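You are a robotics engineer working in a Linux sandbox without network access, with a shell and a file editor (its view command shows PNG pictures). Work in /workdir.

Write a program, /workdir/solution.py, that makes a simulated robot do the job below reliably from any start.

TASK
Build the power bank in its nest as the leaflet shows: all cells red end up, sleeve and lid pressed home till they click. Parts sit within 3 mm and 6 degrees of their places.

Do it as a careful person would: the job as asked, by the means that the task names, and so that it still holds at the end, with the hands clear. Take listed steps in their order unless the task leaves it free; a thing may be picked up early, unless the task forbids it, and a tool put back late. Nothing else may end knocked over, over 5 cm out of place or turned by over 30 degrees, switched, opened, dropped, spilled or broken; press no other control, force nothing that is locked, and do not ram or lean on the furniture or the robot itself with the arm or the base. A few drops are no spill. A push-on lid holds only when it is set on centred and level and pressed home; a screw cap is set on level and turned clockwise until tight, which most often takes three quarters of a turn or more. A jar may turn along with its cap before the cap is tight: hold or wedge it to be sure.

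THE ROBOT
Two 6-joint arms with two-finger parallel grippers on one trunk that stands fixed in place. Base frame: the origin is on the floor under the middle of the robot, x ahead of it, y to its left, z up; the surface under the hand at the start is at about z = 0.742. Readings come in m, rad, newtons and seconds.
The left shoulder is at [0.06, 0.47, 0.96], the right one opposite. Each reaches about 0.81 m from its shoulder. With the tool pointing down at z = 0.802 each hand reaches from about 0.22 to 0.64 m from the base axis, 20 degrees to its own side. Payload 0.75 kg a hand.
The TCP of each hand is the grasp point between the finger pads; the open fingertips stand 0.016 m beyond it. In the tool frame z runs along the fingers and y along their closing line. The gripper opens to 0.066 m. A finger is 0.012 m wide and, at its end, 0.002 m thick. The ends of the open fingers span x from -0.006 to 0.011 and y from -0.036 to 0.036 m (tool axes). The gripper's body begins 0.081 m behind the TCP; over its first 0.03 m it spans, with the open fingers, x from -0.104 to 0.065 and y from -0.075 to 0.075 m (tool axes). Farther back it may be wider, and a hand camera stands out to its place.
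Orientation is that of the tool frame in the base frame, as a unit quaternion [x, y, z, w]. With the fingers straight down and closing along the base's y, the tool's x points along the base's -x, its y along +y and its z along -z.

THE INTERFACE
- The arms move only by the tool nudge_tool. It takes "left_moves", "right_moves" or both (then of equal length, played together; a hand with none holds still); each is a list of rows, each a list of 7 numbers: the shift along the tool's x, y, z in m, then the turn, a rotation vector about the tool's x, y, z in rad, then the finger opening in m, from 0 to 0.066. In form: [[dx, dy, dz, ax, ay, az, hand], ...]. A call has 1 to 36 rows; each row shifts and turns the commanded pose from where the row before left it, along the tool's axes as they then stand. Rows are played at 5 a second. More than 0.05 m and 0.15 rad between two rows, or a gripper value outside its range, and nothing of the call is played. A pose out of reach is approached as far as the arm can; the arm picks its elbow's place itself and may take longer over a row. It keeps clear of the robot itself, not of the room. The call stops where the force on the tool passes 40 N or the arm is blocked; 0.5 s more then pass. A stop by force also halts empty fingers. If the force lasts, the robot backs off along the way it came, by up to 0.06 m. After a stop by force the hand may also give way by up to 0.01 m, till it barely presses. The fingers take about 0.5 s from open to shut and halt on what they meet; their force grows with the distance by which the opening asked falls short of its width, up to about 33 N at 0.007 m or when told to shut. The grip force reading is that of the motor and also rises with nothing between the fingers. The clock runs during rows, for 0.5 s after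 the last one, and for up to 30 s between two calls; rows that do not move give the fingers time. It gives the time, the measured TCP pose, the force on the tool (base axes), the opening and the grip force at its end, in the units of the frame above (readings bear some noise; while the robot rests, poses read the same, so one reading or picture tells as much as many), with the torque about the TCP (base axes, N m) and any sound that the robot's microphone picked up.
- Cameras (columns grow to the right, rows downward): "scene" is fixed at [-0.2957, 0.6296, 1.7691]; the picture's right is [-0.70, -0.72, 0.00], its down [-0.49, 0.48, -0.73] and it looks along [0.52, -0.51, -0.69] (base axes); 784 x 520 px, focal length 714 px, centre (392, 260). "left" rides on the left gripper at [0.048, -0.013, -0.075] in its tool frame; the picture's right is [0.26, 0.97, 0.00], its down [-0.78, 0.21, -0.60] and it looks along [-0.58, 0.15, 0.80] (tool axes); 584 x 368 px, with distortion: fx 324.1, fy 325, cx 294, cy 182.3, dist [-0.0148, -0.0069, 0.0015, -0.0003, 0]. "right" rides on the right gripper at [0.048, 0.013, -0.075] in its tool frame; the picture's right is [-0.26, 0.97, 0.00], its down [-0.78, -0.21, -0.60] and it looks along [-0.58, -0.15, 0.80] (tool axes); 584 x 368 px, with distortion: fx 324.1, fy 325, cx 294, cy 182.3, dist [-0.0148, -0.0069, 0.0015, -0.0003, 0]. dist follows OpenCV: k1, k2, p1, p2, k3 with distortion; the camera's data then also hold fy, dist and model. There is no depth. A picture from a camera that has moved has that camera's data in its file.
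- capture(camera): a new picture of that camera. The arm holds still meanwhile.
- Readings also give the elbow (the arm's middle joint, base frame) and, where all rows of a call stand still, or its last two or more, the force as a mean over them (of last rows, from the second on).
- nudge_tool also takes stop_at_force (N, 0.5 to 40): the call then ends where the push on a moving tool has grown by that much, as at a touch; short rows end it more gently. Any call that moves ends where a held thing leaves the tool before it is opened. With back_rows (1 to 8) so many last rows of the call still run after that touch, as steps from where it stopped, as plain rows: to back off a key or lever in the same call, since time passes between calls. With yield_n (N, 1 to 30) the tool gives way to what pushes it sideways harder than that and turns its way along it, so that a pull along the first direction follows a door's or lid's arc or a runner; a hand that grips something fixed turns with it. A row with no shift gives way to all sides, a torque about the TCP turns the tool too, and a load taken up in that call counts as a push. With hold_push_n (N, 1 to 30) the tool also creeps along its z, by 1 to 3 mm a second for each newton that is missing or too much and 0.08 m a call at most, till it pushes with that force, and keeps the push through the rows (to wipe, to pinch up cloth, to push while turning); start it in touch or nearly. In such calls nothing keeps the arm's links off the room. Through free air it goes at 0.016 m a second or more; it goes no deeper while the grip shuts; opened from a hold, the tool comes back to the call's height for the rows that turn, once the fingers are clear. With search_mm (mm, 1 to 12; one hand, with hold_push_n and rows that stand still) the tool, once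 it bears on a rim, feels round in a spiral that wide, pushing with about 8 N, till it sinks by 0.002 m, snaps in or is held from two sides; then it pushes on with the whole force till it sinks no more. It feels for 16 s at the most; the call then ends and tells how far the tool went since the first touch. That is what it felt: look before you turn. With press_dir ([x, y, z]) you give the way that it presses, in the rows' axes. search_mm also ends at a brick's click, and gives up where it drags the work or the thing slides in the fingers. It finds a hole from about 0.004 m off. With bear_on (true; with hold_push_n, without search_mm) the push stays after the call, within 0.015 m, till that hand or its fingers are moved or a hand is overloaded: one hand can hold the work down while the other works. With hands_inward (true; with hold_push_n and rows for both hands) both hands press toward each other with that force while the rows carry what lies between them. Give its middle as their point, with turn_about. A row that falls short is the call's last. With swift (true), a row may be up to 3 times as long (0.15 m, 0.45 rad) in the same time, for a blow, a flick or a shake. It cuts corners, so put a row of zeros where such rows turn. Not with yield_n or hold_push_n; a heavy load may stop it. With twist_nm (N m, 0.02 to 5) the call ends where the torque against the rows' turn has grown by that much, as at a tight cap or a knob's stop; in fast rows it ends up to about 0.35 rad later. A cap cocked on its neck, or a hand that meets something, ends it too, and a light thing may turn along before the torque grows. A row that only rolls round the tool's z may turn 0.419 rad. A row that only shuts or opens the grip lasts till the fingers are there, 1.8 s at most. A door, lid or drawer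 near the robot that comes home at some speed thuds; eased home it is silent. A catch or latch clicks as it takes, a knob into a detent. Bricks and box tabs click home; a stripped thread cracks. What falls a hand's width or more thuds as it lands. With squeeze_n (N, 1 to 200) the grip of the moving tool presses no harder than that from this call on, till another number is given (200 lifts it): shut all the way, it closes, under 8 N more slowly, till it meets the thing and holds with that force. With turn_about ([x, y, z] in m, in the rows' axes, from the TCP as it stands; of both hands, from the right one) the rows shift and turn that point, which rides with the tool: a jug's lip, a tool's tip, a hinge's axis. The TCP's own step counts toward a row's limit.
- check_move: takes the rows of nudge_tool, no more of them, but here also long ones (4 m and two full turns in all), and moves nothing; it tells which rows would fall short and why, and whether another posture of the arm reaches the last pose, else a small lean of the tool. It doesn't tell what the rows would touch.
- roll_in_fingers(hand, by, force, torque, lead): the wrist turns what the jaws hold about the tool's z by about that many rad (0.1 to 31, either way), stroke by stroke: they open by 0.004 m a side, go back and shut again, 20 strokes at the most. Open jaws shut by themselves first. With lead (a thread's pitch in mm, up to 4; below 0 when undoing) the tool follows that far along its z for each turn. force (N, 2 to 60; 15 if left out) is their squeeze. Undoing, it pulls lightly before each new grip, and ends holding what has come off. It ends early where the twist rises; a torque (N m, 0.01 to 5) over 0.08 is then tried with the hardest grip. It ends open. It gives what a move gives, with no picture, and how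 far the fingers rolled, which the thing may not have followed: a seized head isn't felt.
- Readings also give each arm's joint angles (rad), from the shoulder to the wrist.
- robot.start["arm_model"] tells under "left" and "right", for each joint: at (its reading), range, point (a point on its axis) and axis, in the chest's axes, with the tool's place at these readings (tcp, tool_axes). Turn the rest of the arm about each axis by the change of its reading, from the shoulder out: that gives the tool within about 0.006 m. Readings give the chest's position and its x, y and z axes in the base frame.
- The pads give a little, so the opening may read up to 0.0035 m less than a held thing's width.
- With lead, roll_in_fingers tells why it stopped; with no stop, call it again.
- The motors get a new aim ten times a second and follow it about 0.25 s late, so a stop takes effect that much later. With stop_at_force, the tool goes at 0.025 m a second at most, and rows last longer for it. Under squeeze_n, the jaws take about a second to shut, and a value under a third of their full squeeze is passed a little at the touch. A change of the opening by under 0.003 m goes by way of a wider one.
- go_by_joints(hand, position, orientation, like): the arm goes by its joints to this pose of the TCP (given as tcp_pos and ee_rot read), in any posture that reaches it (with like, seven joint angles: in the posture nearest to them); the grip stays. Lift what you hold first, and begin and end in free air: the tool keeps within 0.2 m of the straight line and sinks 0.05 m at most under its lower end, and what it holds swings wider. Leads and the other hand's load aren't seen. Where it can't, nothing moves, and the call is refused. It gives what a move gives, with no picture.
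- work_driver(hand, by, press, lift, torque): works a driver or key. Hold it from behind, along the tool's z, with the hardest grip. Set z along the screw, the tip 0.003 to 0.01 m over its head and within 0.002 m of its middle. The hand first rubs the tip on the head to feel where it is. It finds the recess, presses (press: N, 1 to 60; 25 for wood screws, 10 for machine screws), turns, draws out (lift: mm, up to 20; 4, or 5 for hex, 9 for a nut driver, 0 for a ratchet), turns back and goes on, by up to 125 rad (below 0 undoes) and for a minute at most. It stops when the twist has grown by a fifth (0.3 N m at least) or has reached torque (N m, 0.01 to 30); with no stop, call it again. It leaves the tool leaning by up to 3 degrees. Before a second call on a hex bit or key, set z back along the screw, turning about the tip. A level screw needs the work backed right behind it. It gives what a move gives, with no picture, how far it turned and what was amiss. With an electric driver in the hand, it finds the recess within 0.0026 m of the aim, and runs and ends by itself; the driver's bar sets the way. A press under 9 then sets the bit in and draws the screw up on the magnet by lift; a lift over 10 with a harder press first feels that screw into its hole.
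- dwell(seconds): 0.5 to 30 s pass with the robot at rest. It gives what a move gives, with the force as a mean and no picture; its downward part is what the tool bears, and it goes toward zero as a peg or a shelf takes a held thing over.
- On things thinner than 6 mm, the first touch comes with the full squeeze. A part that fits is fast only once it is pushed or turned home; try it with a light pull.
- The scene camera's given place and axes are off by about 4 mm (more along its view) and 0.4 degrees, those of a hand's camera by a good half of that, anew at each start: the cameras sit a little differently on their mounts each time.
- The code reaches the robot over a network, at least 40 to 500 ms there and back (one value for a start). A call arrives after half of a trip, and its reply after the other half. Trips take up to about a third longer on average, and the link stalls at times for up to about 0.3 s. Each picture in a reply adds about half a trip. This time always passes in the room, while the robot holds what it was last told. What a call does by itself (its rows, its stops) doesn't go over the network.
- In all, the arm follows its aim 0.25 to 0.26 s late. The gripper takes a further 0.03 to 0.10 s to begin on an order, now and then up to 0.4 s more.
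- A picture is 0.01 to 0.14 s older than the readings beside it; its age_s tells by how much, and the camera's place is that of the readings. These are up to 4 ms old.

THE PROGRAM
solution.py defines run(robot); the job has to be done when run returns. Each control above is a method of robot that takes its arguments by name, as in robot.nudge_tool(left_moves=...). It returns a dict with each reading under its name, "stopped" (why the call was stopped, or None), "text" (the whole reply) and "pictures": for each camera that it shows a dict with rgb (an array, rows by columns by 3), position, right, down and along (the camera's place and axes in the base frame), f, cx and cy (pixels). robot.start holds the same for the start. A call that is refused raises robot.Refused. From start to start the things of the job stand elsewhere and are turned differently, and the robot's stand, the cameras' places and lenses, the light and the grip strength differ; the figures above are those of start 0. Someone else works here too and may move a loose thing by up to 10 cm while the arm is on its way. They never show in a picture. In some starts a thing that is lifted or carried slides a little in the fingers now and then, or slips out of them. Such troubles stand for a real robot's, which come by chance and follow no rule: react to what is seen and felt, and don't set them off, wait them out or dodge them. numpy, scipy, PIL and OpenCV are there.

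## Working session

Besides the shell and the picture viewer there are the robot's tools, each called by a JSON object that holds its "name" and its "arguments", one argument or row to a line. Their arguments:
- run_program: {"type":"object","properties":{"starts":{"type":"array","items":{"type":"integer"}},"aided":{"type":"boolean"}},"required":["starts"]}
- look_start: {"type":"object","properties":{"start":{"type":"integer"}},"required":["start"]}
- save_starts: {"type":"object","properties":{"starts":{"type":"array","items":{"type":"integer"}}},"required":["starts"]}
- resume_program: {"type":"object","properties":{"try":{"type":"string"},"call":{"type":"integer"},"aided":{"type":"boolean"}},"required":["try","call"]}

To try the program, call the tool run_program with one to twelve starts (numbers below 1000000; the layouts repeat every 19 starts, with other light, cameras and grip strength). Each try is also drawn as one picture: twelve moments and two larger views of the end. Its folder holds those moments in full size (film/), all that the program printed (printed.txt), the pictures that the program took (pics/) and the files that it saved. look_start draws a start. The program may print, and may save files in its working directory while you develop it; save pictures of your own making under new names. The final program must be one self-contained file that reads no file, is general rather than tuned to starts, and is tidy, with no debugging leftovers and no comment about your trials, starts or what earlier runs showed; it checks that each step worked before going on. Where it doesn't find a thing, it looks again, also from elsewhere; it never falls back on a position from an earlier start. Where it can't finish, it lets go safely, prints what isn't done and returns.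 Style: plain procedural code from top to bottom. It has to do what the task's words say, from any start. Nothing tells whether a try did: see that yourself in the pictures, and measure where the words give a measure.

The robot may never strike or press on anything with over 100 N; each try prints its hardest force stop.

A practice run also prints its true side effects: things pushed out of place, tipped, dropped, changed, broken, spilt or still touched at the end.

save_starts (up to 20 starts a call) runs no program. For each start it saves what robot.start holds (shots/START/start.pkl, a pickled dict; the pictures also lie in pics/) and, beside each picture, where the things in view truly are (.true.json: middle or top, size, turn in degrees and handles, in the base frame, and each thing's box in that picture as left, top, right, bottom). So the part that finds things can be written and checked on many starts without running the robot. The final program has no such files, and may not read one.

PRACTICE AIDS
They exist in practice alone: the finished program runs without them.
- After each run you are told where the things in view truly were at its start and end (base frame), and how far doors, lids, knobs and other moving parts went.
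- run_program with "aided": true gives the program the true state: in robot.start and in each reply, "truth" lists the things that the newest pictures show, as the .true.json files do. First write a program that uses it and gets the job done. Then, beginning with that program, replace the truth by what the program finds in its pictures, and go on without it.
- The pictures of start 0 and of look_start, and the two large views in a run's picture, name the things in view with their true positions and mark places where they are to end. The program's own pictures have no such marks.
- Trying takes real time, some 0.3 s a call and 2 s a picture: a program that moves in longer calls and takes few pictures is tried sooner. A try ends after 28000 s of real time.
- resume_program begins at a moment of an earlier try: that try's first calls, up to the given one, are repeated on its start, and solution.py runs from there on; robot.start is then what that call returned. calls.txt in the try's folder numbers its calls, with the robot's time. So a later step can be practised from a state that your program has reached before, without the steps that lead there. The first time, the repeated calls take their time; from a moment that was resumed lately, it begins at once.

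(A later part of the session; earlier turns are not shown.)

```bash
cd /workdir; cat src/e_vision.py src/f_belief.py
```

```text
# ----------------------------------------------------------------------------
# Pictures: laying a shape's edges onto the edges that a picture shows.
# ----------------------------------------------------------------------------

GAMMA = 2.2
BEARINGS = 16


def view_of(picture):
    """A picture with its lens. Edges are measured in linear light, where blur does not shift them."""
    axes = np.array([picture["right"], picture["down"], picture["along"]]).T
    light = (((np.arange(256) + 0.5) / 256) ** GAMMA).astype("f4")[picture["rgb"]]
    grey = picture["rgb"].astype("f4").mean(axis=2)
    grain = np.median(np.abs(cv2.Laplacian(cv2.GaussianBlur(grey, (0, 0), 0.6), cv2.CV_32F)))
    return Record(rgb=picture["rgb"], light=cv2.GaussianBlur(light, (0, 0), 0.6), faint=0.8 + 0.5 * grain,
                  stated=pose(picture["position"], Rotation.from_matrix(axes).as_matrix()),
                  focal=np.array([picture["f"], picture.get("fy", picture["f"])]),
                  centre=np.array([picture["cx"], picture["cy"]]) - 0.5,
                  dist=np.array(picture.get("dist", np.zeros(5)), float), evidence={})


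def project(view, points):
    p = (points - view.pose[:3, 3]) @ view.pose[:3, :3]
    x, y = np.moveaxis(np.clip(p[..., :2] / np.maximum(p[..., 2:], MM), -2, 2), -1, 0)
    k1, k2, p1, p2, k3 = view.dist
    r = x * x + y * y
    gain = 1 + r * (k1 + r * (k2 + r * k3))
    bent = (x * gain + 2 * p1 * x * y + p2 * (r + 2 * x * x), y * gain + p1 * (r + 2 * y * y) + 2 * p2 * x * y)
    return np.stack(bent, axis=-1) * view.focal + view.centre


def in_picture(view, pixels, border=4):
    height, width = view.rgb.shape[:2]
    return (pixels > border).all(axis=-1) & (pixels < (width - 1 - border, height - 1 - border)).all(axis=-1)


def sample(image, pixels):
    grid = pixels.astype("f4").reshape(len(pixels), -1, 2)
    values = cv2.remap(image, grid, None, cv2.INTER_LINEAR, borderMode=cv2.BORDER_REPLICATE)
    return values.reshape(pixels.shape[:-1] + (-1,))


def unhidden(view, points, blinds):
    """Which points lie in the picture and behind none of the blinds: (shape, pose, growth)."""
    eye = view.pose[:3, 3]
    seen = in_picture(view, project(view, points))
    nearer = points + 1.5 * MM * unit(eye - points)
    for form, T, grow in blinds:
        middle = apply(T, form["middle"]) - eye
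        rays = nearer - eye
        along = np.clip(rays @ middle / (rays * rays).sum(axis=1), 0, 1)
        near = seen & (np.linalg.norm(rays * along[:, None] - middle, axis=1) < form["radius"] + grow)
        if near.any():
            seen[near] = ~hidden(form, T, eye, nearer[near], grow)
    return seen


def visible_edges(view, form, T, blinds):
    """The shape's edge rows that the camera can see, and their share of all that face it."""
    eye = view.pose[:3, 3]
    rows = edges_seen_from(form, apply(inv(T), eye))
    rows = rows[~hidden(form, T, eye, apply(T, rows[:, :3]))]
    seen = unhidden(view, apply(T, rows[:, :3]), blinds)
    return rows[seen], seen.sum() / max(len(seen), 1)


def outline(view, rows, T):
    """Edge rows in the picture: pixels, inward normals, and the pixels' motion per step of the pose."""
    points, axes = apply(T, rows[:, :3]), view.pose[:3, :3]
    p = (points - view.pose[:3, 3]) @ axes
    flow = (axes.T[:2] - (p[:, :2] / p[:, 2:])[:, :, None] * axes[:, 2]) * (view.focal / p[:, 2:])[:, :, None]
    tangent = np.einsum("nij,nj->ni", flow, rows[:, 3:6] @ T[:3, :3].T)
    inward = np.einsum("nij,nj->ni", flow, rows[:, 6:9] @ T[:3, :3].T)
    normal = unit(np.c_[-tangent[:, 1], tangent[:, 0]])
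    normal[(normal * inward).sum(axis=1) < 0] *= -1
    motion = np.concatenate([flow, np.cross((points - T[:3, 3])[:, None], flow)], axis=2)
    return project(view, points), normal, motion


def nearest_edges(view, pixels, normal, inside, reach):
    """For each pixel: how far along its normal the best edge lies, and how distinct it is (0 to 1)."""
    s = np.arange(-reach - 1.5, reach + 1.6, 0.5)
    across = pixels[:, None] + s[:, None] * normal[:, None]
    profile = sum(sample(view.light, across + k * normal[:, None, ::-1] * (1, -1)) for k in (-1.2, 0, 1.2)) / 3
    profile *= 255 / GAMMA * profile.mean(axis=(1, 2), keepdims=True) ** (1 / GAMMA - 1)
    slope = profile[:, 2:] - profile[:, :-2]
    strength = np.sqrt((slope * slope).mean(axis=2))
    middle = strength[:, 1:-1]
    peak = (middle >= strength[:, :-2]) & (middle > strength[:, 2:]) & (middle > view.faint)
    peak &= inside[:, None] * slope[:, 1:-1].mean(axis=2) > -0.3 * middle
    score = peak * middle / (middle + 8) * np.exp(-0.5 * (s[2:-2] / (0.6 * reach)) ** 2)
    i, k = np.arange(len(pixels)), score.argmax(axis=1)
    before, at, after = strength[i, k], strength[i, k + 1], strength[i, k + 2]
    offset = s[k + 2] + np.clip(0.25 * (before - after) / np.minimum(before - 2 * at + after, -1e-6), -0.5, 0.5)
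    return offset, (score[i, k] > 0) * (at / (at + 3 * view.faint)) ** 2


def evidence_maps(view, slack):
    """Per bearing, how surely an edge that brightens that way lies within `slack` pixels of each pixel."""
    if not view.evidence:
        smooth = cv2.GaussianBlur(view.rgb.astype("f4"), (0, 0), 0.8)
        gx, gy = (cv2.Sobel(smooth, cv2.CV_32F, *d, scale=1 / 8) for d in ((1, 0), (0, 1)))
        xx, yy, xy = (cv2.transform(g, np.full((1, 3), 1 / 3)) for g in (gx * gx, gy * gy, gx * gy))
        strength, angle = np.sqrt(xx + yy), 0.5 * np.arctan2(2 * xy, xx - yy)
        c, s = np.cos(angle), np.sin(angle)
        here = np.indices(angle.shape, dtype="f4")
        beside = [cv2.remap(strength, here[1] + k * c, here[0] + k * s, cv2.INTER_LINEAR) for k in (1, -1)]
        ridge = (strength >= np.maximum(*beside)) * strength ** 2 / (strength ** 2 + (2.5 * view.faint) ** 2)
        brightens = (gx.mean(axis=2) * c + gy.mean(axis=2) * s) / (strength + 1e-6)
        maps = []
        for a in np.arange(BEARINGS) * 2 * np.pi / BEARINGS:
            agree = c * float(np.cos(a)) + s * float(np.sin(a))
            maps.append(ridge * np.clip(8 * np.abs(agree) - 6.7, 0, 1) * (agree * brightens > -0.3))
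        view.evidence[0] = (np.array(maps) * 255).astype("u1")
    if slack not in view.evidence:
        disc = cv2.getStructuringElement(cv2.MORPH_ELLIPSE, (2 * slack + 1, 2 * slack + 1))
        maps = np.array([cv2.GaussianBlur(cv2.dilate(m, disc), (0, 0), 0.6 * slack) for m in view.evidence[0]])
        maps[:, (0, -1)] = maps[:, :, (0, -1)] = 0
        view.evidence[slack] = np.r_[maps, np.maximum(maps, np.roll(maps, BEARINGS // 2, axis=0))]
    return view.evidence[slack]


def likely_poses(view, rows, T, spread, count):
    """Scores a grid of poses within the covariance `spread` of T; gives the best as (score, pose)."""
    rows = rows[np.linspace(0, len(rows) - 1, min(len(rows), 90)).astype(int)]
    pixels, normal, motion = outline(view, rows, T)
    root = np.linalg.cholesky(spread + 1e-12 * np.eye(6))
    across = np.einsum("ni,nij->nj", normal, motion) @ root
    _, sway, ways = np.linalg.svd(across / np.sqrt(len(rows)), full_matrices=False)
    pitch = 1.2
    while np.prod(2 * np.round(2.6 * sway / pitch) + 1) > 12000:
        pitch *= 1.15
    axes = [np.arange(-n, n + 1) * pitch / max(s, 1e-9) for s, n in zip(sway, np.round(2.6 * sway / pitch))]
    grid = np.stack(np.meshgrid(*axes), axis=-1).reshape(-1, len(axes))
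    grid = grid[(grid * grid).sum(axis=1) < 3.3 ** 2]
    steps = grid @ ways @ root.T
    maps = evidence_maps(view, int(min(round(pitch), 5)))
    bearing = np.arctan2(normal[:, 1], normal[:, 0]) + np.pi * (rows[:, 9] == DARKER)
    layer = np.round(bearing * BEARINGS / (2 * np.pi)).astype(int) % BEARINGS + BEARINGS * (rows[:, 9] == EITHER)
    u, v = (np.clip(pixels[:, k] + 0.5 + steps @ motion[:, k].T, 0, maps.shape[2 - k] - 1).astype(int)
            for k in (0, 1))
    score = maps[layer, v, u] @ rows[:, 10] / (255 * rows[:, 10].sum()) - 0.004 * (grid * grid).sum(axis=1)
    best = []
    while len(best) < count and score.max() > 0:
        k = score.argmax()
        best.append((score[k], moved(T, steps[k])))
        score[np.linalg.norm((grid - grid[k]) * sway, axis=1) < 2.1 * pitch] = 0
    return best


def refine(view, form, start, T, spread, blinds, reaches=(3.5, 2.5, 2.0, 1.5)):
    """Fits a shape from `start`, held near T by the covariance `spread`; None if too little of it shows.

    The answer gives the pose, the share of the visible edges that the picture bears out, and the
    picture's own knowledge of the pose as an information matrix and a gradient."""
    hold, fitted = np.linalg.inv(spread + 1e-12 * np.eye(6)), start
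    for i, reach in enumerate(reaches):
        if i % 2 == 0:
            rows, shown = visible_edges(view, form, fitted, blinds)
        if len(rows) < 12:
            return None
        pixels, normal, motion = outline(view, rows, fitted)
        offset, distinct = nearest_edges(view, pixels, normal, rows[:, 9], reach)
        J, step = np.einsum("ni,nij->nj", normal, motion), np.zeros(6)
        for scale in (reach, reach / 2, reach / 3):
            weight = distinct * rows[:, 10] / (1 + ((offset - J @ step) / scale) ** 2) ** 2
            weight /= 0.25 ** 2 + 0.04 ** 2 * weight.sum()
            knowledge = J.T @ (J * weight[:, None])
            step = np.linalg.solve(knowledge + hold, J.T @ (weight * offset) + hold @ step_between(fitted, T))
        fitted, miss = moved(fitted, step), offset - J @ step
    borne = np.minimum(distinct / 0.2, 1) / (1 + (miss / 0.7) ** 4)
    away = step_between(T, fitted)
    return Record(pose=fitted, support=borne @ rows[:, 10] / rows[:, 10].sum(), shown=shown,
                  knowledge=knowledge, gradient=J.T @ (weight * miss), surprise=np.sqrt(away @ hold @ away))


def locate(view, form, T, spread, blinds, tries=3):
    """The best fit of a shape that is expected at T with the covariance `spread`, or None."""
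    rows, _ = visible_edges(view, form, T, blinds)
    if len(rows) < 12:
        return None
    _, normal, motion = outline(view, rows, T)
    J = np.einsum("ni,nij->nj", normal, motion)
    starts = [T]
    if np.einsum("ni,ij,nj->", J, spread, J) / len(J) > 1.2 ** 2:
        starts += [start for _, start in likely_poses(view, rows, T, spread, tries)]
    fits = [refine(view, form, start, T, spread, blinds) for start in starts]
    return max(filter(None, fits), key=lambda fit: fit.support - 0.004 * fit.surprise ** 2, default=None)
# ----------------------------------------------------------------------------
# Belief. One Kalman filter holds the errors of both arms and of all things.
# Each arm has 24 of them: joint zeros, camera mount, base, and a small wobble
# of the tool that fades as the arm moves on. Each thing has six.
# ----------------------------------------------------------------------------

def spread_of(shift, angle):
    """A pose covariance from standard deviations in millimetres and degrees."""
    return np.diag(np.r_[np.broadcast_to(shift, 3) * MM, np.broadcast_to(angle, 3) * DEG] ** 2)


WOBBLE = spread_of(0.2, 0.08)
ARM_SPREAD = block_diag(np.eye(6) * (2 * DEG) ** 2, spread_of(3, 0.3), spread_of(2.5, 0.3), WOBBLE)


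def carried_to(origin, point):
    """Turns a step about `origin` into the same step about `point`."""
    X = np.eye(6)
    X[:3, 3:] = np.cross(np.eye(3), point - origin).T
    return X


def tool_pose(arm, joints=None):
    """Where the tool truly is at these motor angles; at the present ones if none are given."""
    return moved(arm.base @ tool_at(arm.hand, (arm.joints if joints is None else joints) + arm.zeros), arm.wobble)


def motor_angles(arm, T):
    """The motor angles that truly put the tool at T; takes one pose or a stack of them."""
    wobbled = np.array(T)
    wobbled[..., :3, 3] -= arm.wobble[:3]
    wobbled[..., :3, :3] = turn(-arm.wobble[3:]) @ wobbled[..., :3, :3]
    return joints_for(arm.hand, inv(arm.base) @ wobbled) - arm.zeros


def pose_of(thing):
    """A thing's pose in the base frame. While it is held, its own record is in the tool frame."""
    return tool_pose(thing.holder) @ thing.pose if thing.holder else thing.pose


def tool_errors(job, arm, point):
    """How the filter's errors move a point that rides on the tool."""
    tool, J = jacobian(arm.hand, arm.joints + arm.zeros)
    rows = np.zeros((6, len(job.spread)))
    X = carried_to(tool[:3, 3], point)
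    rows[:, arm.slot:arm.slot + 24] = np.c_[X @ J, np.zeros((6, 6)), carried_to(SHOULDER[arm.hand], point), X]
    return rows


def errors_in_view(job, arm, thing):
    """How the filter's errors move a thing against this arm's camera."""
    point, tool = pose_of(thing)[:3, 3], tool_pose(arm)
    rows = -tool_errors(job, arm, point)
    rows[:, arm.slot + 6:arm.slot + 12] = -carried_to((tool @ arm.mount)[:3, 3], point) @ np.kron(np.eye(2), tool[:3, :3])
    if thing.holder:
        rows += tool_errors(job, thing.holder, point)
    if thing.slot is not None:
        axes = tool_pose(thing.holder)[:3, :3] if thing.holder else np.eye(3)
        rows[:, thing.slot:thing.slot + 6] = np.kron(np.eye(2), axes)
    return rows


def believe(job, thing, T, spread, holder=None):
    """Starts a thing's estimate anew."""
    own = slice(thing.slot, thing.slot + 6)
    thing.pose, thing.holder = T, holder
    job.spread[own, :] = job.spread[:, own] = 0
    job.spread[own, own] = spread


def believe_on(job, thing, base, offset, spread):
    """Starts a thing's estimate at an offset from another thing, whose errors it then shares."""
    believe(job, thing, base.pose @ offset, spread)
    own, other = slice(thing.slot, thing.slot + 6), slice(base.slot, base.slot + 6)
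    X = carried_to(base.pose[:3, 3], thing.pose[:3, 3])
    job.spread[own, :] += X @ job.spread[other, :]
    job.spread[:, own] += job.spread[:, other] @ X.T


def doubt(job, thing, spread):
    """Allows for a thing having been shifted a little."""
    job.spread[thing.slot:thing.slot + 6, thing.slot:thing.slot + 6] += spread


def set_joints(job, arm, joints):
    keep = np.exp(-size(joints - arm.joints) / 0.5)
    own = slice(arm.slot + 18, arm.slot + 24)
    arm.joints, arm.wobble = joints, arm.wobble * keep
    job.spread[own, :] *= keep
    job.spread[:, own] *= keep
    job.spread[own, own] += (1 - keep * keep) * WOBBLE


def correct(job, errors):
    for arm in job.arms.values():
        zeros, mount, base, wobble = errors[arm.slot:arm.slot + 24].reshape(4, 6)
        shoulder = pose(SHOULDER[arm.hand])
        arm.zeros, arm.mount, arm.wobble = arm.zeros + zeros, moved(arm.mount, mount), arm.wobble + wobble
        arm.base = moved(shoulder, base) @ inv(shoulder) @ arm.base
    for thing in job.things:
        if thing.pose is not None:
            thing.pose = moved(thing.pose, errors[thing.slot:thing.slot + 6])


def absorb(job, view, thing, fit):
    """Takes a fit into the filter. A second pass and some added doubt make up for large corrections."""
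    seen = inv(view.pose) @ fit.pose
    rows = errors_in_view(job, view.arm, thing)
    gain = job.spread @ rows.T @ np.linalg.inv(np.eye(6) + fit.knowledge @ rows @ job.spread @ rows.T)
    total = np.zeros(len(job.spread))
    for _ in range(2):
        miss = step_between(pose_of(thing), view.pose @ seen) + rows @ total
        errors = gain @ (fit.knowledge @ miss + fit.gradient) - total
        correct(job, errors)
        total += errors
        view.pose = tool_pose(view.arm) @ view.arm.mount
    job.spread -= gain @ fit.knowledge @ rows @ job.spread
    job.spread = (job.spread + job.spread.T) / 2 + np.diag((0.04 * total) ** 2)
```

```bash
cd /workdir; cat src/g_motion.py src/h_look.py src/i_room.py
```

```text
# ----------------------------------------------------------------------------
# Motion. The command (`aim`) is kept as motor angles. Friction and weight make
# each joint trail it by an amount that depends on the way the joint last moved.
# ----------------------------------------------------------------------------

class Trouble(Exception):
    """A step did not work out and has to be looked at and tried again."""


def wrist_reach(arm, joints):
    return size((chain(arm.hand, joints)[2][3] - SHOULDER[arm.hand])[:2])


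def play_of(arm, joints):
    """How far the command leads each joint while that moves backward, and forward."""
    raising = -75 * wrist_reach(arm, joints)
    return np.array([[-2.5, raising, -13, -2.5, -4, -2.5], [2.5, -6, 2, 2.5, 3, 2.5]]) * 1e-3


def take_reading(job, reply):
    for arm in job.arms.values():
        set_joints(job, arm, joints_read(reply, arm.hand))
        arm.gap = reply[arm.hand + "_opening"]
    job.reply = reply
    job.clicks += any(sound in str(reply.get("heard")) for sound in ("snap", "click"))


def send(job, arm, rows, **options):
    """Plays rows; after a stop the command is no longer known exactly."""
    rows = [[float(x) for x in row] + [float(arm.opening)] for row in rows]
    for first in range(0, len(rows), 36):
        take_reading(job, job.robot.nudge_tool(**{arm.hand + "_moves": rows[first:first + 36]}, **options))
        if job.reply["stopped"]:
            arm.aim, arm.aim_known = arm.joints + play_of(arm, arm.joints).mean(axis=0), False
            raise Trouble(f"the {arm.hand} arm was stopped: {job.reply['stopped']}")


def play(job, arm, aims, stride=35 * MM, rest=0, **options):
    """Moves the command through the given motor angles, at most `stride` a row."""
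    rows = []
    for aim in aims:
        for n in itertools.count(1):
            poses = [tool_at(arm.hand, q) for q in np.linspace(arm.aim, aim, n + 1)]
            steps = [step_between(np.eye(4), inv(A) @ B) for A, B in itertools.pairwise(poses)]
            if all(size(step[:3]) < stride and size(step[3:]) < 0.145 for step in steps):
                break
        rows, arm.aim = rows + steps, aim
    send(job, arm, rows + [np.zeros(6)] * rest, **options)


def regain_aim(job, arm):
    """Makes the command known again, by naming the pose in which the arm stands."""
    aim = arm.joints + play_of(arm, arm.joints).mean(axis=0)
    T = tool_at(arm.hand, aim)
    take_reading(job, job.robot.go_by_joints(hand=arm.hand, position=T[:3, 3].tolist(),
                                             orientation=Rotation.from_matrix(T[:3, :3]).as_quat().tolist()))
    arm.aim, arm.aim_known = aim, True


def follow(job, arm, path, **options):
    """Takes the joints through the waypoints, with the command leading each by its play."""
    aims, lead = [], arm.aim - arm.joints
    for before, joints in itertools.pairwise([arm.joints, *path]):
        if np.isnan(joints).any():
            raise Trouble("the place is out of reach")
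        backward, forward = play_of(arm, joints)
        lead = np.select([joints > before + 0.002, joints < before - 0.002], [forward, backward], lead)
        aims.append(joints + lead)
    play(job, arm, aims, **options)


def shift_aim(job, arm, shift, stride=12 * MM, **options):
    """Shifts the command without turning it, which is the steadiest way for the arm to move."""
    aim = joints_for(arm.hand, moved(tool_at(arm.hand, arm.aim), shift))
    if np.isnan(aim).any():
        raise Trouble("the place is out of reach")
    n = int(size(shift) / stride) + 1
    row = np.r_[shift @ tool_at(arm.hand, arm.aim)[:3, :3] / n, 0, 0, 0]
    arm.aim = aim
    send(job, arm, [row] * n, **options)


def steer(job, arm, miss, sink):
    """One small step down and against a level miss. It takes up the waist's play at once,
    and it adds nothing where the command already strains against an obstacle."""
    axes = about_z(arm.joints[0])
    outward, across, _ = 0.65 * np.clip(np.r_[miss[:2], 0] @ axes, -4 * MM, 4 * MM)
    lead, (backward, forward) = arm.aim - arm.joints, play_of(arm, arm.joints)
    reach = wrist_reach(arm, arm.joints)
    if abs(across) > 0.25 * MM:
        across += np.sign(across) * max(0.7 * forward[0] - np.sign(across) * lead[0], 0) * reach
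    across = np.clip(across, min((-0.008 - lead[0]) * reach, 0), max((0.008 - lead[0]) * reach, 0))
    outward = np.clip(outward, -4 * MM * (lead[2] < forward[2] + 0.012), 4 * MM * (lead[2] > backward[2] - 0.01))
    shift_aim(job, arm, axes @ (outward, across, -sink))


def bearing(arm):
    """How far the tool stands above where it would hang in free air: about 0.6 N a millimetre."""
    above = tool_at(arm.hand, arm.joints)[2, 3] - tool_at(arm.hand, arm.aim)[2, 3]
    return above - 3.5 * MM + 0.013 * wrist_reach(arm, arm.joints)


def slacken(job, arm):
    """Takes the strain out of the command, so that the arm does not spring aside when it is freed."""
    play(job, arm, [arm.joints + play_of(arm, arm.joints).mean(axis=0)], stride=8 * MM)


def set_opening(job, arm, opening, **options):
    arm.opening = float(np.clip(opening, 0, WIDE_OPEN))
    send(job, arm, [np.zeros(6)], **options)
# ----------------------------------------------------------------------------
# Looking: every picture keeps the things in it, and the arm's errors, up to date.
# ----------------------------------------------------------------------------

def known(job):
    return [thing for thing in job.things if thing.pose is not None]


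def middle_of(thing):
    return apply(pose_of(thing), thing.form["middle"])


def blinds_for(job, view, thing=None):
    """What may hide a thing in this view: the fingers and all other things."""
    jaws = (jaws_shape(round(view.arm.gap / MM)), tool_pose(view.arm), MM)
    return [jaws] + [(other.form, pose_of(other), 0.3 * MM) for other in known(job) if other is not thing]


def take_view(job, arm):
    reply = job.robot.capture(camera=arm.hand)
    view = view_of(reply["pictures"][arm.hand])
    set_joints(job, arm, joints_near(arm.hand, arm.joints, view.stated @ inv(arm.stated_mount), 1e-4))
    view.arm, view.pose, view.fits = arm, tool_pose(arm) @ arm.mount, {}
    return view


def track(job, view, thing, blinds):
    """Fits a thing where it is expected; a good fit goes into the filter."""
    rows = errors_in_view(job, view.arm, thing)
    spread = 2 * rows @ job.spread @ rows.T + spread_of(0.3, 0.2)
    fit = locate(view, thing.form, pose_of(thing), spread, blinds)
    if fit and fit.support > thing.fair:
        absorb(job, view, thing, fit)
    return fit


def look(job, arm, things):
    view = take_view(job, arm)
    for thing in things:
        if thing.pose is not None:
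            view.fits[thing.name] = track(job, view, thing, blinds_for(job, view, thing))
    return view
# ----------------------------------------------------------------------------
# Room: how near the hand comes to things, and paths that keep clear of them.
# ----------------------------------------------------------------------------

CRUISE = TABLE + 120 * MM


def cloud_of(things):
    return np.vstack([np.zeros((0, 3))] + [apply(thing.pose, thing.cloud) for thing in things if not thing.holder])


def load_of(job, arm):
    return next((thing for thing in job.things if thing.holder is arm), None)


def bodies_at(job, arm, tool, opening):
    """The shapes that move with the tool, each with its pose."""
    load = load_of(job, arm)
    gap = load.width if load else opening
    return [(HAND, tool), (jaws_shape(round(gap / MM)), tool)] + ([(load.form, tool @ load.pose)] if load else [])


def lowest_of(bodies):
    return min(apply(T, form["corners"])[:, 2].min() for form, T in bodies)


def room_at(job, arm, joints, cloud):
    bodies = bodies_at(job, arm, tool_pose(arm, joints), arm.opening)
    return min(lowest_of(bodies) - TABLE, *(distance_to(form, T, cloud) for form, T in bodies))


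def room_along(job, arm, start, end, cloud):
    steps = int(np.abs(end - start) @ (30, 30, 25, 10, 10, 6)) + 2
    return min(room_at(job, arm, joints, cloud) for joints in np.linspace(start, end, steps)[1:])


def ways_out(job, arm, joints):
    """Postures near these joints with the hand at cruising height or above, more and more drawn in."""
    postures = []
    for drawn_in, extra in ((0, 0), (0.3, 0.02), (0, 0.07), (0.7, 0.06), (1.2, 0.1)):
        q = np.clip(joints + drawn_in * np.array([0, -0.6, 1, 0, -0.3, 0]), LOWEST + 0.1, HIGHEST - 0.1)
        while q[1] > -1 and lowest_of(bodies_at(job, arm, tool_pose(arm, q), arm.opening)) < CRUISE + extra:
            q[1] -= 0.03
        postures.append(q)
    return postures


def path_to(job, arm, end):
    """Waypoints to the motor angles `end`: the first path with ample room, or else the roomiest."""
    start, cloud = arm.joints, cloud_of(known(job))
    enough = min(20 * MM, 0.8 * room_at(job, arm, start, cloud), 0.8 * room_at(job, arm, end, cloud))
    if np.abs(end - start).max() < 0.25 and room_along(job, arm, start, end, cloud) >= enough:
        return [end]
    outs = [(q, room_along(job, arm, start, q, cloud)) for q in ways_out(job, arm, start)]
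    ins = [(q, room_along(job, arm, q, end, cloud)) for q in ways_out(job, arm, end)]
    best, most = None, -np.inf
    for i, k in sorted(itertools.product(range(len(outs)), repeat=2), key=sum):
        room = min(outs[i][1], ins[k][1])
        if room > most:
            room = min(room, room_along(job, arm, outs[i][0], ins[k][0], cloud) - 5 * MM)
        if room > most:
            best, most = [outs[i][0], ins[k][0], end], room
        if most >= enough:
            break
    if most < min(0, enough):
        raise Trouble("there is no free path")
    return best


def park_joints(arm):
    side = 1 if arm.hand == "left" else -1
    return np.array([-0.1 * side, -0.55, 2.25, 0, 1.3, 0])


def move_to(job, arm, joints):
    if np.isnan(joints).any():
        raise Trouble("the place is out of reach")
    if not arm.aim_known:
        regain_aim(job, arm)
    follow(job, arm, path_to(job, arm, joints), rest=1)


def park(job, arm):
    if size(arm.joints - park_joints(arm)) > 0.2:
        move_to(job, arm, park_joints(arm))


def travel(job, arm, tool):
    """Takes the tool to a pose in free air, with the other arm out of the way."""
    for other in job.arms.values():
        if other is not arm:
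            park(job, other)
    move_to(job, arm, motor_angles(arm, tool))


def rise(job, arm, height):
    """Straight up, as far as the arm's reach allows."""
    tool = tool_pose(arm)
    path = motor_angles(arm, np.array([raised(tool, h) for h in np.linspace(0, height, 5)[1:]]))
    follow(job, arm, [joints for joints in path if joints[2] > ELBOW_CRANK + 0.1], stride=12 * MM, rest=1)
```

```bash
cd /workdir; cat src/j_plan.py src/k_handle.py
```

```text
# ----------------------------------------------------------------------------
# Planning: which hand, which grip, and whether the thing has to be set down on
# the way so that it can be gripped anew or by the other hand.
# ----------------------------------------------------------------------------

HOVER = 45 * MM
RELAY_COST = 9


def site(base, offset, entry=0.0, lift=0.0, cost=0.0):
    """A place for a thing: an offset from another thing, or a pose if `base` is None. The thing
    first meets something at `entry` above the place, and it is let go at `lift` above it."""
    return Record(base=base, offset=offset, entry=entry, lift=lift, cost=cost)


def pose_at(place):
    return place.base.pose @ place.offset if place.base else place.offset


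def spins_of(thing):
    return np.array([level((0, 0, 0), k * 2 * np.pi / thing.folds) for k in range(thing.folds)])


def grips_of(thing):
    """Tool poses in the thing's frame with their costs. The jaws always close along its y."""
    grips, costs = [], []
    if thing.kind == "cell":
        for (rank, height), tilt, flip in itertools.product(enumerate(thing.tips), range(0, 131, 10), (0, np.pi)):
            R = about_y(np.pi - tilt * DEG) @ about_z(flip)
            grips.append(pose(UP * (height + 4 * MM) - R @ (TIP - 4 * MM * UP), R))
            costs.append(0.5 * rank)
    else:
        offsets = (0,) if thing.folds == ROUND else range(-24, 25, 8)
        for (rank, height), tilt, flip, x in itertools.product(enumerate(thing.tips), range(-44, 45, 4),
                                                               (0, np.pi), offsets):
            R = about_y(np.pi - tilt * DEG) @ about_z(flip)
            grips.append(pose((x * MM, 0, height + TIP_HALF_WIDTH * abs(np.sin(tilt * DEG))) - R @ TIP, R))
            costs.append(1.5 * rank + (x / 13) ** 2)
    return np.array(grips), np.array(costs)


def posture_cost(arm, tools):
    """How awkward each tool pose is for the arm; infinite where it cannot be held above the table."""
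    q = motor_angles(arm, tools)
    bend = np.maximum(q[..., 2] + arm.zeros[2] - ELBOW_CRANK, 0.01)
    tilt = np.arccos(np.clip(-tools[..., 2, 2], -1, 1))
    cost = (tilt / (45 * DEG)) ** 2 + (0.7 / bend) ** 2 + (0.35 / np.maximum(q[..., 4], 0.01)) ** 2
    lowest = (tools[..., 2, :3] @ HAND["corners"].T).min(axis=-1) + tools[..., 2, 3]
    fine = (q > LOWEST + 0.1).all(axis=-1) & (q < HIGHEST - 0.1).all(axis=-1) & (bend > 0.25) & (q[..., 4] > 0.2)
    return np.where(fine & (lowest > TABLE + 10 * MM), cost, np.inf)


def opening_for(thing, margin):
    return min(thing.width + 2 * margin, WIDE_OPEN)


def crowding(thing, T, tool, margin, cloud):
    """The cost of the hand's nearness to things when it has `thing` at T between its open jaws."""
    jaws = jaws_shape(round(opening_for(thing, margin) / MM))
    if lowest_of([(jaws, tool)]) < TABLE + 0.5 * MM:
        return np.inf
    own = apply(T, thing.cloud)
    room = min(distance_to(HAND, tool, np.r_[cloud, own]) - 3 * MM, distance_to(jaws, tool, cloud))
    return (3 * MM / room) ** 1.5 if room > 0.8 * MM else np.inf


def plan(job, thing, goals, spots, obstacles):
    """The next leg of the cheapest way to one of the goals, or None if there is none.

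    Costs are tabled by place, grip (with its hand) and spin. Nearness to other things is
    worked out only for the entries that the cheapest way would use."""
    grips, grip_costs = grips_of(thing)
    arms = [arm for arm in job.arms.values() for _ in grips]
    grips, grip_costs = np.r_[grips, grips], np.r_[grip_costs, grip_costs]
    if thing.holder:
        arms, grips, grip_costs = arms + [thing.holder], np.r_[grips, [inv(thing.pose)]], np.r_[grip_costs, 0]
    spins, cloud = spins_of(thing), cloud_of(other for other in obstacles if other is not thing)
    places = [site(None, pose_of(thing))] + goals + spots
    poses = np.array([raised(pose_at(place), place.lift) for place in places])
    table = np.empty((len(places), len(grips), len(spins)))
    for arm in job.arms.values():
        own = np.array([other is arm for other in arms])
        for i, place in enumerate(places):
            tools = poses[i] @ spins @ grips[own, None]
            above = posture_cost(arm, raised(tools, place.entry - place.lift + HOVER))
            table[i, own] = (posture_cost(arm, tools) + 0.2 * above) * (2 if place.base else 1) + place.cost
    if thing.holder:
        table[0] = np.inf
        table[0, -1] = 0
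    checked, best, first_spot = {(0, len(grips) - 1, 0)} if thing.holder else set(), table.min(axis=2), 1 + len(goals)
    while True:
        stops = [best[1:first_spot]]
        for _ in range(2 if spots else 0):
            onward = (best[first_spot:] + grip_costs + np.min(stops[-1], axis=0)).min(axis=1) + RELAY_COST
            stops.append(np.r_[best[1:first_spot], best[first_spot:] + onward[:, None]])
        way, total, i = [], None, 0
        for costs in stops[::-1]:
            by_grip = best[i] + grip_costs + costs.min(axis=0)
            g = by_grip.argmin()
            total = total or by_grip[g]
            way += [(i, g, table[i, g].argmin())]
            i = 1 + costs[:, g].argmin()
            way += [(i, g, table[i, g].argmin())]
            if i < first_spot:
                break
        if not np.isfinite(total):
            return None
        if checked.issuperset(way):
            (_, g, before), (i, _, after) = way[:2]
            return Record(arm=arms[g], grip=spins[before] @ grips[g], place=places[i], spin=spins[after],
                          tool=poses[i] @ spins[after] @ grips[g], final=i < first_spot, cost=total)
        for i, g, s in set(way) - checked:
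            checked.add((i, g, s))
            margin = 2 * MM if 0 < i < first_spot else 4 * MM
            table[i, g, s] += crowding(thing, poses[i], poses[i] @ spins[s] @ grips[g], margin, cloud)
            best[i, g] = table[i, g].min()
# ----------------------------------------------------------------------------
# Handling: picking up, lowering into a place, letting go.
# ----------------------------------------------------------------------------

SQUEEZE = 32
LIGHT_PUSH = 4 * MM
FEEL_ROUND = np.array([(0, 0, 0), (0, 0, 0), (1, 0, 0), (-1, 0, 0), (0, 1, 0), (0, -1, 0)]) * 1.2 * MM


def free_axes(thing, T, shift, tilt, yaw):
    """A covariance for a thing at T that leaves out any turn about a round thing's own axis."""
    spread = spread_of(shift, (tilt, tilt, yaw))
    if thing.folds == ROUND:
        across = np.eye(3) - np.outer(T[:3, 2], T[:3, 2])
        spread[3:, 3:] = across @ spread[3:, 3:] @ across
    return spread


def confirmed(view, thing):
    fit = view.fits.get(thing.name)
    return bool(fit) and fit.support > thing.fair


def lower(job, arm, miss_of, until, entry=None):
    """Lowers the tool till it is `until` above its goal or is held up, steering by the miss that
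    `miss_of` tells, in short steps near the height `entry`. Gives the height that it has got to."""
    height, stuck = np.inf, 0
    for _ in range(60):
        miss, pressed = miss_of(), bearing(arm)
        stuck = stuck + 1 if pressed > 0.6 * LIGHT_PUSH and height + miss[2] < 0.4 * MM else 0
        height = -miss[2]
        TRACE(job, arm, miss, pressed)
        if height < until + 0.5 * MM or stuck > 2:
            break
        to_entry = height - (until if entry is None or height < entry - 2 * MM else entry)
        sink = min(np.clip(0.5 * to_entry, 2.5 * MM, 8 * MM), LIGHT_PUSH - pressed, height - until + 0.5 * MM)
        steer(job, arm, miss, max(sink, -MM))
    return -miss_of()[2]


def come_down_to(job, arm, tool):
    follow(job, arm, [motor_angles(arm, tool)], stride=15 * MM)


def pick_up(job, arm, thing, grip):
    def miss():
        return apply(thing.pose @ grip, TIP) - apply(tool_pose(arm), TIP)

    clear = max(apply(thing.pose, thing.form["corners"])[:, 2].max() - apply(thing.pose @ grip, TIP)[2], 0)
    arm.opening = WIDE_OPEN
    travel(job, arm, raised(thing.pose @ grip, clear + HOVER))
    doubt(job, thing, free_axes(thing, thing.pose, (3, 3, 0.5), 0.3, 3))
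    if not confirmed(look(job, arm, [thing]), thing):
        raise Trouble(f"the {thing.kind} is not where it was")
    come_down_to(job, arm, raised(thing.pose @ grip, clear + 28 * MM))
    come_down_to(job, arm, raised(thing.pose @ grip, clear + 14 * MM))
    if not confirmed(look(job, arm, [thing]), thing):
        raise Trouble(f"the {thing.kind} is not where it was")
    arm.opening = opening_for(thing, 4 * MM)
    if lower(job, arm, miss, 0) > 2 * MM:
        raise Trouble(f"the fingers do not get round the {thing.kind}")
    set_opening(job, arm, 0, squeeze_n=SQUEEZE)
    if abs(arm.gap - thing.width + MM) > 3 * MM:
        raise Trouble(f"the {thing.kind} is not in the fingers")
    take_hold(job, arm, thing)
    rise(job, arm, HOVER)
    check_load(job, arm, thing)


def take_hold(job, arm, thing):
    """The jaws centre the thing and square it to their closing line; the rest stays as it was seen."""
    held = inv(tool_pose(arm)) @ thing.pose
    if thing.folds == ROUND:
        held = moved(held, np.r_[0, 0, 0, np.cross(held[:3, 2], unit(held[:3, 2] * (1, 0, 1)))])
    else:
        held = moved(held, np.r_[0, 0, 0, np.cross(held[:3, 1], np.array([0, np.sign(held[1, 1]), 0]))])
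    held[1, 3] = 0
    believe(job, thing, held, spread_of((0, 0.3, 0), (0.4, 0, 0.4)) + slide_in_jaws(thing, held, 1, 1.5), arm)


def slide_in_jaws(thing, held, shift, angle):
    """The covariance of a slide along the pads, and of a swing about the line between them."""
    X = carried_to(TIP, held[:3, 3])
    return X @ spread_of((shift, 0.05, shift), (0.05, angle, 0.05)) @ X.T


def check_load(job, arm, thing, others=()):
    """Sees how the thing now sits in the fingers."""
    doubt(job, thing, slide_in_jaws(thing, thing.pose, 0.5, 1))
    view = look(job, arm, [thing, *others])
    if not confirmed(view, thing):
        doubt(job, thing, slide_in_jaws(thing, thing.pose, 4, 6))
        if not confirmed(look(job, arm, [thing]), thing):
            raise Trouble(f"the {thing.kind} does not show in the fingers")


def put_down(job, arm, thing, place, spin):
    """Lowers the held thing into a place. Where it meets the rim, it is lifted and tried a little aside."""
    def tool_goal():
        return pose_at(place) @ spin @ inv(thing.pose)

    def miss():
        return pose_at(place)[:3, 3] + aside - pose_of(thing)[:3, 3]

    around = landmarks(job, place)
    travel(job, arm, raised(tool_goal(), place.entry + HOVER))
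    check_load(job, arm, thing, around)
    come_down_to(job, arm, raised(tool_goal(), place.entry + 30 * MM))
    for aside in FEEL_ROUND:
        come_down_to(job, arm, raised(tool_goal(), place.entry + 17 * MM))
        check_load(job, arm, thing, around)
        lower(job, arm, miss, place.entry + 6 * MM)
        if place.base:
            look(job, arm, [thing, *around])
        height = lower(job, arm, miss, place.lift or -MM, place.entry)
        if height < place.lift + 2 * MM or height < place.entry - 4 * MM:
            return height
        rise(job, arm, 28 * MM)
    raise Trouble(f"the {thing.kind} does not go into its place")


def landmarks(job, place):
    return [job.nest] + [place.base] * (place.base is not job.nest) if place.base else []


def press_home(job, arm):
    """Pushes harder and harder till it clicks; tells whether it did."""
    before = job.clicks
    for force in range(5, 36, 5):
        push_down(job, arm, force)
        TRACE2(job, arm, force)
        if job.clicks > before:
            break
    push_down(job, arm, 0)
    return job.clicks > before


def let_go(job, arm, thing, place):
    """Opens as wide as there is room, with the arm slack so that it does not spring aside."""
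    push_down(job, arm, 0)
    tool, cloud = tool_pose(arm), cloud_of(known(job))
    openings = [opening_for(thing, margin * MM) for margin in (8, 6, 4, 3, 2)]
    rooms = [distance_to(jaws_shape(round(opening / MM)), tool, cloud, 2 * MM) for opening in openings]
    set_opening(job, arm, openings[np.argmax(np.array(rooms) >= min(1.5 * MM, rooms[-1]))])
    spread = free_axes(thing, pose_at(place), (0.6, 0.6, 0.3), 0.3, 0.8)
    if place.base:
        believe_on(job, thing, place.base, place.offset, spread)
    else:
        believe(job, thing, raised(pose_of(thing), place.offset[2, 3] - pose_of(thing)[2, 3]), spread)
    rise(job, arm, HOVER)
    set_opening(job, arm, WIDE_OPEN)
```

```bash
cd /workdir; cat dev/h1.py dev/e7.py dev/mk.sh dev/ck.py; head -c 600 dev/truth0.py
```

```text
import pickle,time
np.set_printoptions(precision=2,suppress=True,linewidth=200)
SC=np.repeat([MM,DEG],3)
NAMES={'bottom cap':'cap','green contact board':'green','cell cage':'cage','cell':'cell','blue contact board':'blue','red control board':'red','power button':'button','sleeve':'sleeve','port lid':'lid','cell stand':'stand','leaflet':'leaflet'}
LOG=[];VIEWS=[]
f1=lambda v,s=1e3:' '.join('%.1f'%(x*s) for x in v)
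def TRACE(job,arm,miss,pressed):
    LOG.append((arm.hand,arm.aim.copy(),arm.joints.copy(),miss,pressed,job.reply[arm.hand+'_wrist_force']));print('      ',f1(miss),'p %.1f'%(pressed*1e3))
_look=look
LASTVIEW=[]
def look(job,arm,things):
    before={t.name:t.pose for t in things};v=_look(job,arm,things)
    VIEWS.append(Record(tag='',hand=arm.hand,rgb=v.rgb,stated=v.stated,pose=v.pose,focal=v.focal,centre=v.centre,dist=v.dist,faint=v.faint,joints=arm.joints,gap=arm.gap,tool=tool_pose(arm),poses={t.name:pose_of(t) for t in known(job)},held=[t.name for t in job.things if t.holder],fits={n:f and (f.support,f.shown) for n,f in v.fits.items()}))
    print(f'  look{len(VIEWS)-1}:',' '.join(f'{n} {f.support:.2f}/{f.shown:.1f}/{size(job.by[n].pose[:3,3]-before[n][:3,3])*1e3:.1f}' for n,f in v.fits.items() if f))
    return v
def setup(robot,nest,truth):
    job=Record(robot=robot,arms={},things=[],clicks=0);st=robot.start
    for i,h in enumerate(HANDS):
        q=joints_read(st,h);M=inv(tool_at(h,q))@view_of(st['pictures'][h]).stated
        job.arms[h]=Record(hand=h,slot=24*i,joints=q,zeros=np.zeros(6),mount=M,stated_mount=M,base=np.eye(4),wobble=np.zeros(6),aim=q,aim_known=False,opening=WIDE_OPEN,gap=WIDE_OPEN)
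    items=[('nest',level(nest,-90*DEG),spread_of((2,2,.5),(.2,.2,2)))]
    for t in truth:
        if t['name'] in NAMES:
            n=NAMES[t['name']];items.append((n,level([*t['centre'][:2],t['foot_top_z'][0]+(.0013 if n=='blue' else 0)],t['yaw']*DEG),spread_of((2,2,1),(.3,.3,2 if n not in('cell','button') else 0.01))))
    job.spread=block_diag(ARM_SPREAD,ARM_SPREAD,np.zeros((6*len(items),)*2));job.by={}
    for n,T,S in items:
        k=len([t for t in job.things if t.kind==n]);name=n+str(k) if n=='cell' else n
        th=Record(name=name,kind=n,pose=None,holder=None,slot=48+6*len(job.things),**vars(KINDS[n]));job.things.append(th);believe(job,th,T,S);job.by[name]=th
    job.nest=job.by['nest'];job.built=[job.nest]
    for h,arm in job.arms.items():
        regain_aim(job,arm);v=take_view(job,arm)
        f=track(job,v,Record(name='jaws',form=jaws_shape(66),pose=np.eye(4),holder=arm,slot=None,fair=.6),[]);print(h,'jaws',round(f.support,2))
    return job
def TRACE2(job,arm,force):
    print('      push',force,f1(apply(tool_pose(arm),TIP)),job.reply[arm.hand+'_wrist_force'])
class Counted:
    def __init__(s,r,n=0): s.r=r;s.n=n;s.start=r.start;s.Refused=r.Refused
    def __getattr__(s,k):
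        f=getattr(s.r,k)
        def g(**kw):
            s.n+=1;r=f(**kw)
            if r.get('heard'): print('   heard',r['heard'])
            return r
        return g
def checkpoint(job,tag):
    r=job.robot;job.robot=None;rep=job.reply;job.reply={k:v for k,v in rep.items() if k!='pictures'}
    keep=[(t.form,t.cloud) for t in job.things]
    for t in job.things: t.form=t.cloud=None
    pickle.dump(job,open(f'ck_{r.n:04d}_{tag}.pkl','wb'))
    for t,k in zip(job.things,keep): t.form,t.cloud=k
    job.robot=r;job.reply=rep
def restore(robot):
    import base64,zlib
    job=pickle.loads(zlib.decompress(base64.b85decode(STATE)));job.robot=Counted(robot,STATE_N)
    for t in job.things: vars(t).update(vars(KINDS[t.kind]))
    return job
STATE=None
def save(job,name='log.pkl'):
    r=job.robot;job.robot=None;job.reply=None
    pickle.dump((job,LOG,VIEWS),open(name,'wb'));job.robot=r
def goals_for(job,th):
    B=job.by;at=lambda x,y,z:pose(np.array([x,y,z])*MM)
    if th.kind=='cell': return [site(B['cage'],at(x,y,.9),35*MM,l*MM,l/8) for x,y in POCKETS if (x,y) not in job.full for l in (10,14,18,22,26)]
    b,p,e,ls={'cap':('nest',(0,0,.2),3.5,[0]),'green':('cap',(0,0,7.8),5.2,[6.5,8,9.5,11,13]),'cage':('cap',(0,0,9.4),3.6,[0]),'blue':('cage',(0,0,67.4),13,[0]),'red':('cage',(0,0,74.1),5.4,[0]),
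      'button':('red',(0,-11.5,3.65),3.7,[0]),'sleeve':('cap',(0,0,7),85,[0]),'lid':('sleeve',(0,0,75.4),14,[0])}[th.kind]
    return [site(B[b],at(*p),e*MM,l*MM,l/8) for l in ls]
def spots_for(job,th):
    cl=cloud_of(t for t in known(job) if t is not th);out=[]
    for x in np.arange(.3,.42,.03):
        for y in np.arange(-.3,.31,.03):
            d=np.hypot(*(cl[:,:2]-(x,y)).T).min()
            if d>(.04 if th.folds==ROUND else .06): out+=[site(None,level((x,y,TABLE),a)) for a in ([0] if th.folds==ROUND else np.arange(0,2*np.pi/th.folds,np.pi/4))]
    return out[::len(out)//60+1]
def bring(job,th):
    while 1:
        checkpoint(job,th.name)
        t0=time.time();leg=plan(job,th,goals_for(job,th),spots_for(job,th),known(job));arm=leg.arm
        print('==',th.name,arm.hand,'cost %.1f'%leg.cost,'tilt %.0f'%(np.arccos(-leg.tool[2,2])/DEG),'camup',leg.tool[2,0]>0,'tip',f1(apply(leg.grip,TIP)),'lift',leg.place.lift,'final',leg.final,'t %.1f'%(time.time()-t0))
        pick_up(job,arm,th,leg.grip);print('  held',f1(step_between(inv(leg.grip),th.pose)/SC,1),'gap',arm.gap)
        leg=plan(job,th,goals_for(job,th),spots_for(job,th),known(job)) or leg
        h=put_down(job,arm,th,leg.place,leg.spin);print('  at',f1(step_between(pose_at(leg.place)@leg.spin,pose_of(th))/SC,1),'lift',leg.place.lift)
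        if th.kind=='button': look(job,arm,[th,leg.place.base])
        if th.kind in('sleeve','lid') and leg.final:
            checkpoint(job,'press'+th.name);look(job,arm,[th,*job.built]);print('  click',press_home(job,arm));look(job,arm,[th,*job.built])
        let_go(job,arm,th,leg.place)
        v=look(job,arm,[*landmarks(job,leg.place),th]);print('  placed',f1(step_between(pose_at(leg.place),th.pose)/SC,1))
        f=locate(v,th.form,th.pose,free_axes(th,th.pose,2.5,3,2),blinds_for(job,v,th))
        if f: print('  loose %.2f'%f.support,f1(step_between(pose_at(leg.place),f.pose)/SC,1))
        if leg.final:
            job.built.append(th)
            if th.kind=='cell': job.full.append(tuple(np.round(leg.place.offset[:2,3]/MM).astype(int)))
            return
def run(robot):
    if STATE: job=restore(robot)
    else: job=setup(Counted(robot),(0.40,0,0.7484),TRUTH0);job.full=[]
    B=job.by
    try:
        for hand,sg in (('left',-1),('right',1)) if not STATE else ():
          for P,az,t in (((0.36,-0.06*sg,0.89),50,0),((0.39,-0.07*sg,0.87),90,10),((0.36,-0.25*sg,0.92),20,0)):
            travel(job,job.arms[hand],pose(P,about_z(az*sg*DEG)@about_y((180-t)*DEG)));look(job,job.arms[hand],[B[n] for n in ('nest','green','blue','red','cage','lid')])
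        for n in ('cap','green','cage','cell0','cell1','cell2','cell3','cell4','cell5','blue','red','button','sleeve','lid'):
            if not any(t is B[n] for t in job.built): bring(job,B[n])
        for arm in job.arms.values(): park(job,arm)
    finally: save(job)
#!/bin/bash
cd /workdir; cat src/*.py "$@" > solution.py; python -m pyflakes solution.py 2>/dev/null; python -c "import ast;ast.parse(open('solution.py').read())"
import sys,glob,base64,zlib,os
f=sorted(glob.glob(f'/workdir/runs/{sys.argv[1]}*/ck_*{sys.argv[2]}*.pkl'))[-1];n=int(os.path.basename(f)[3:7])
open('/workdir/dev/state.py','w').write(f'STATE={base64.b85encode(zlib.compress(open(f,"rb").read()))!r}\nSTATE_N={n}\n');print(f,n)
TRUTH0= [{'name': 'bottom cap', 'centre': [0.288, -0.068, 0.749], 'yaw': 90.0, 'foot_top_z': [0.742, 0.755]}, {'name': 'green contact board', 'centre': [0.411, -0.188, 0.756], 'yaw': -93.0, 'foot_top_z': [0.755, 0.758]}, {'name': 'cell cage', 'centre': [0.322, 0.296, 0.782], 'yaw': 54.0, 'foot_top_z': [0.742, 0.822]}, {'name': 'cell', 'centre': [0.483, 0.282, 0.772], 'yaw': -49.0, 'foot_top_z': [0.74, 0.805]}, {'name': 'cell', 'centre': [0.415, 0.305, 0.779], 'yaw': -50.0, 'foot_top_z': [0.747, 0.812]}, {'name': 'cell', 'centre': [0.415, 0.265, 0.779], 'yaw': -10.0, 'foot_top_z': [0.747, 0.812
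```

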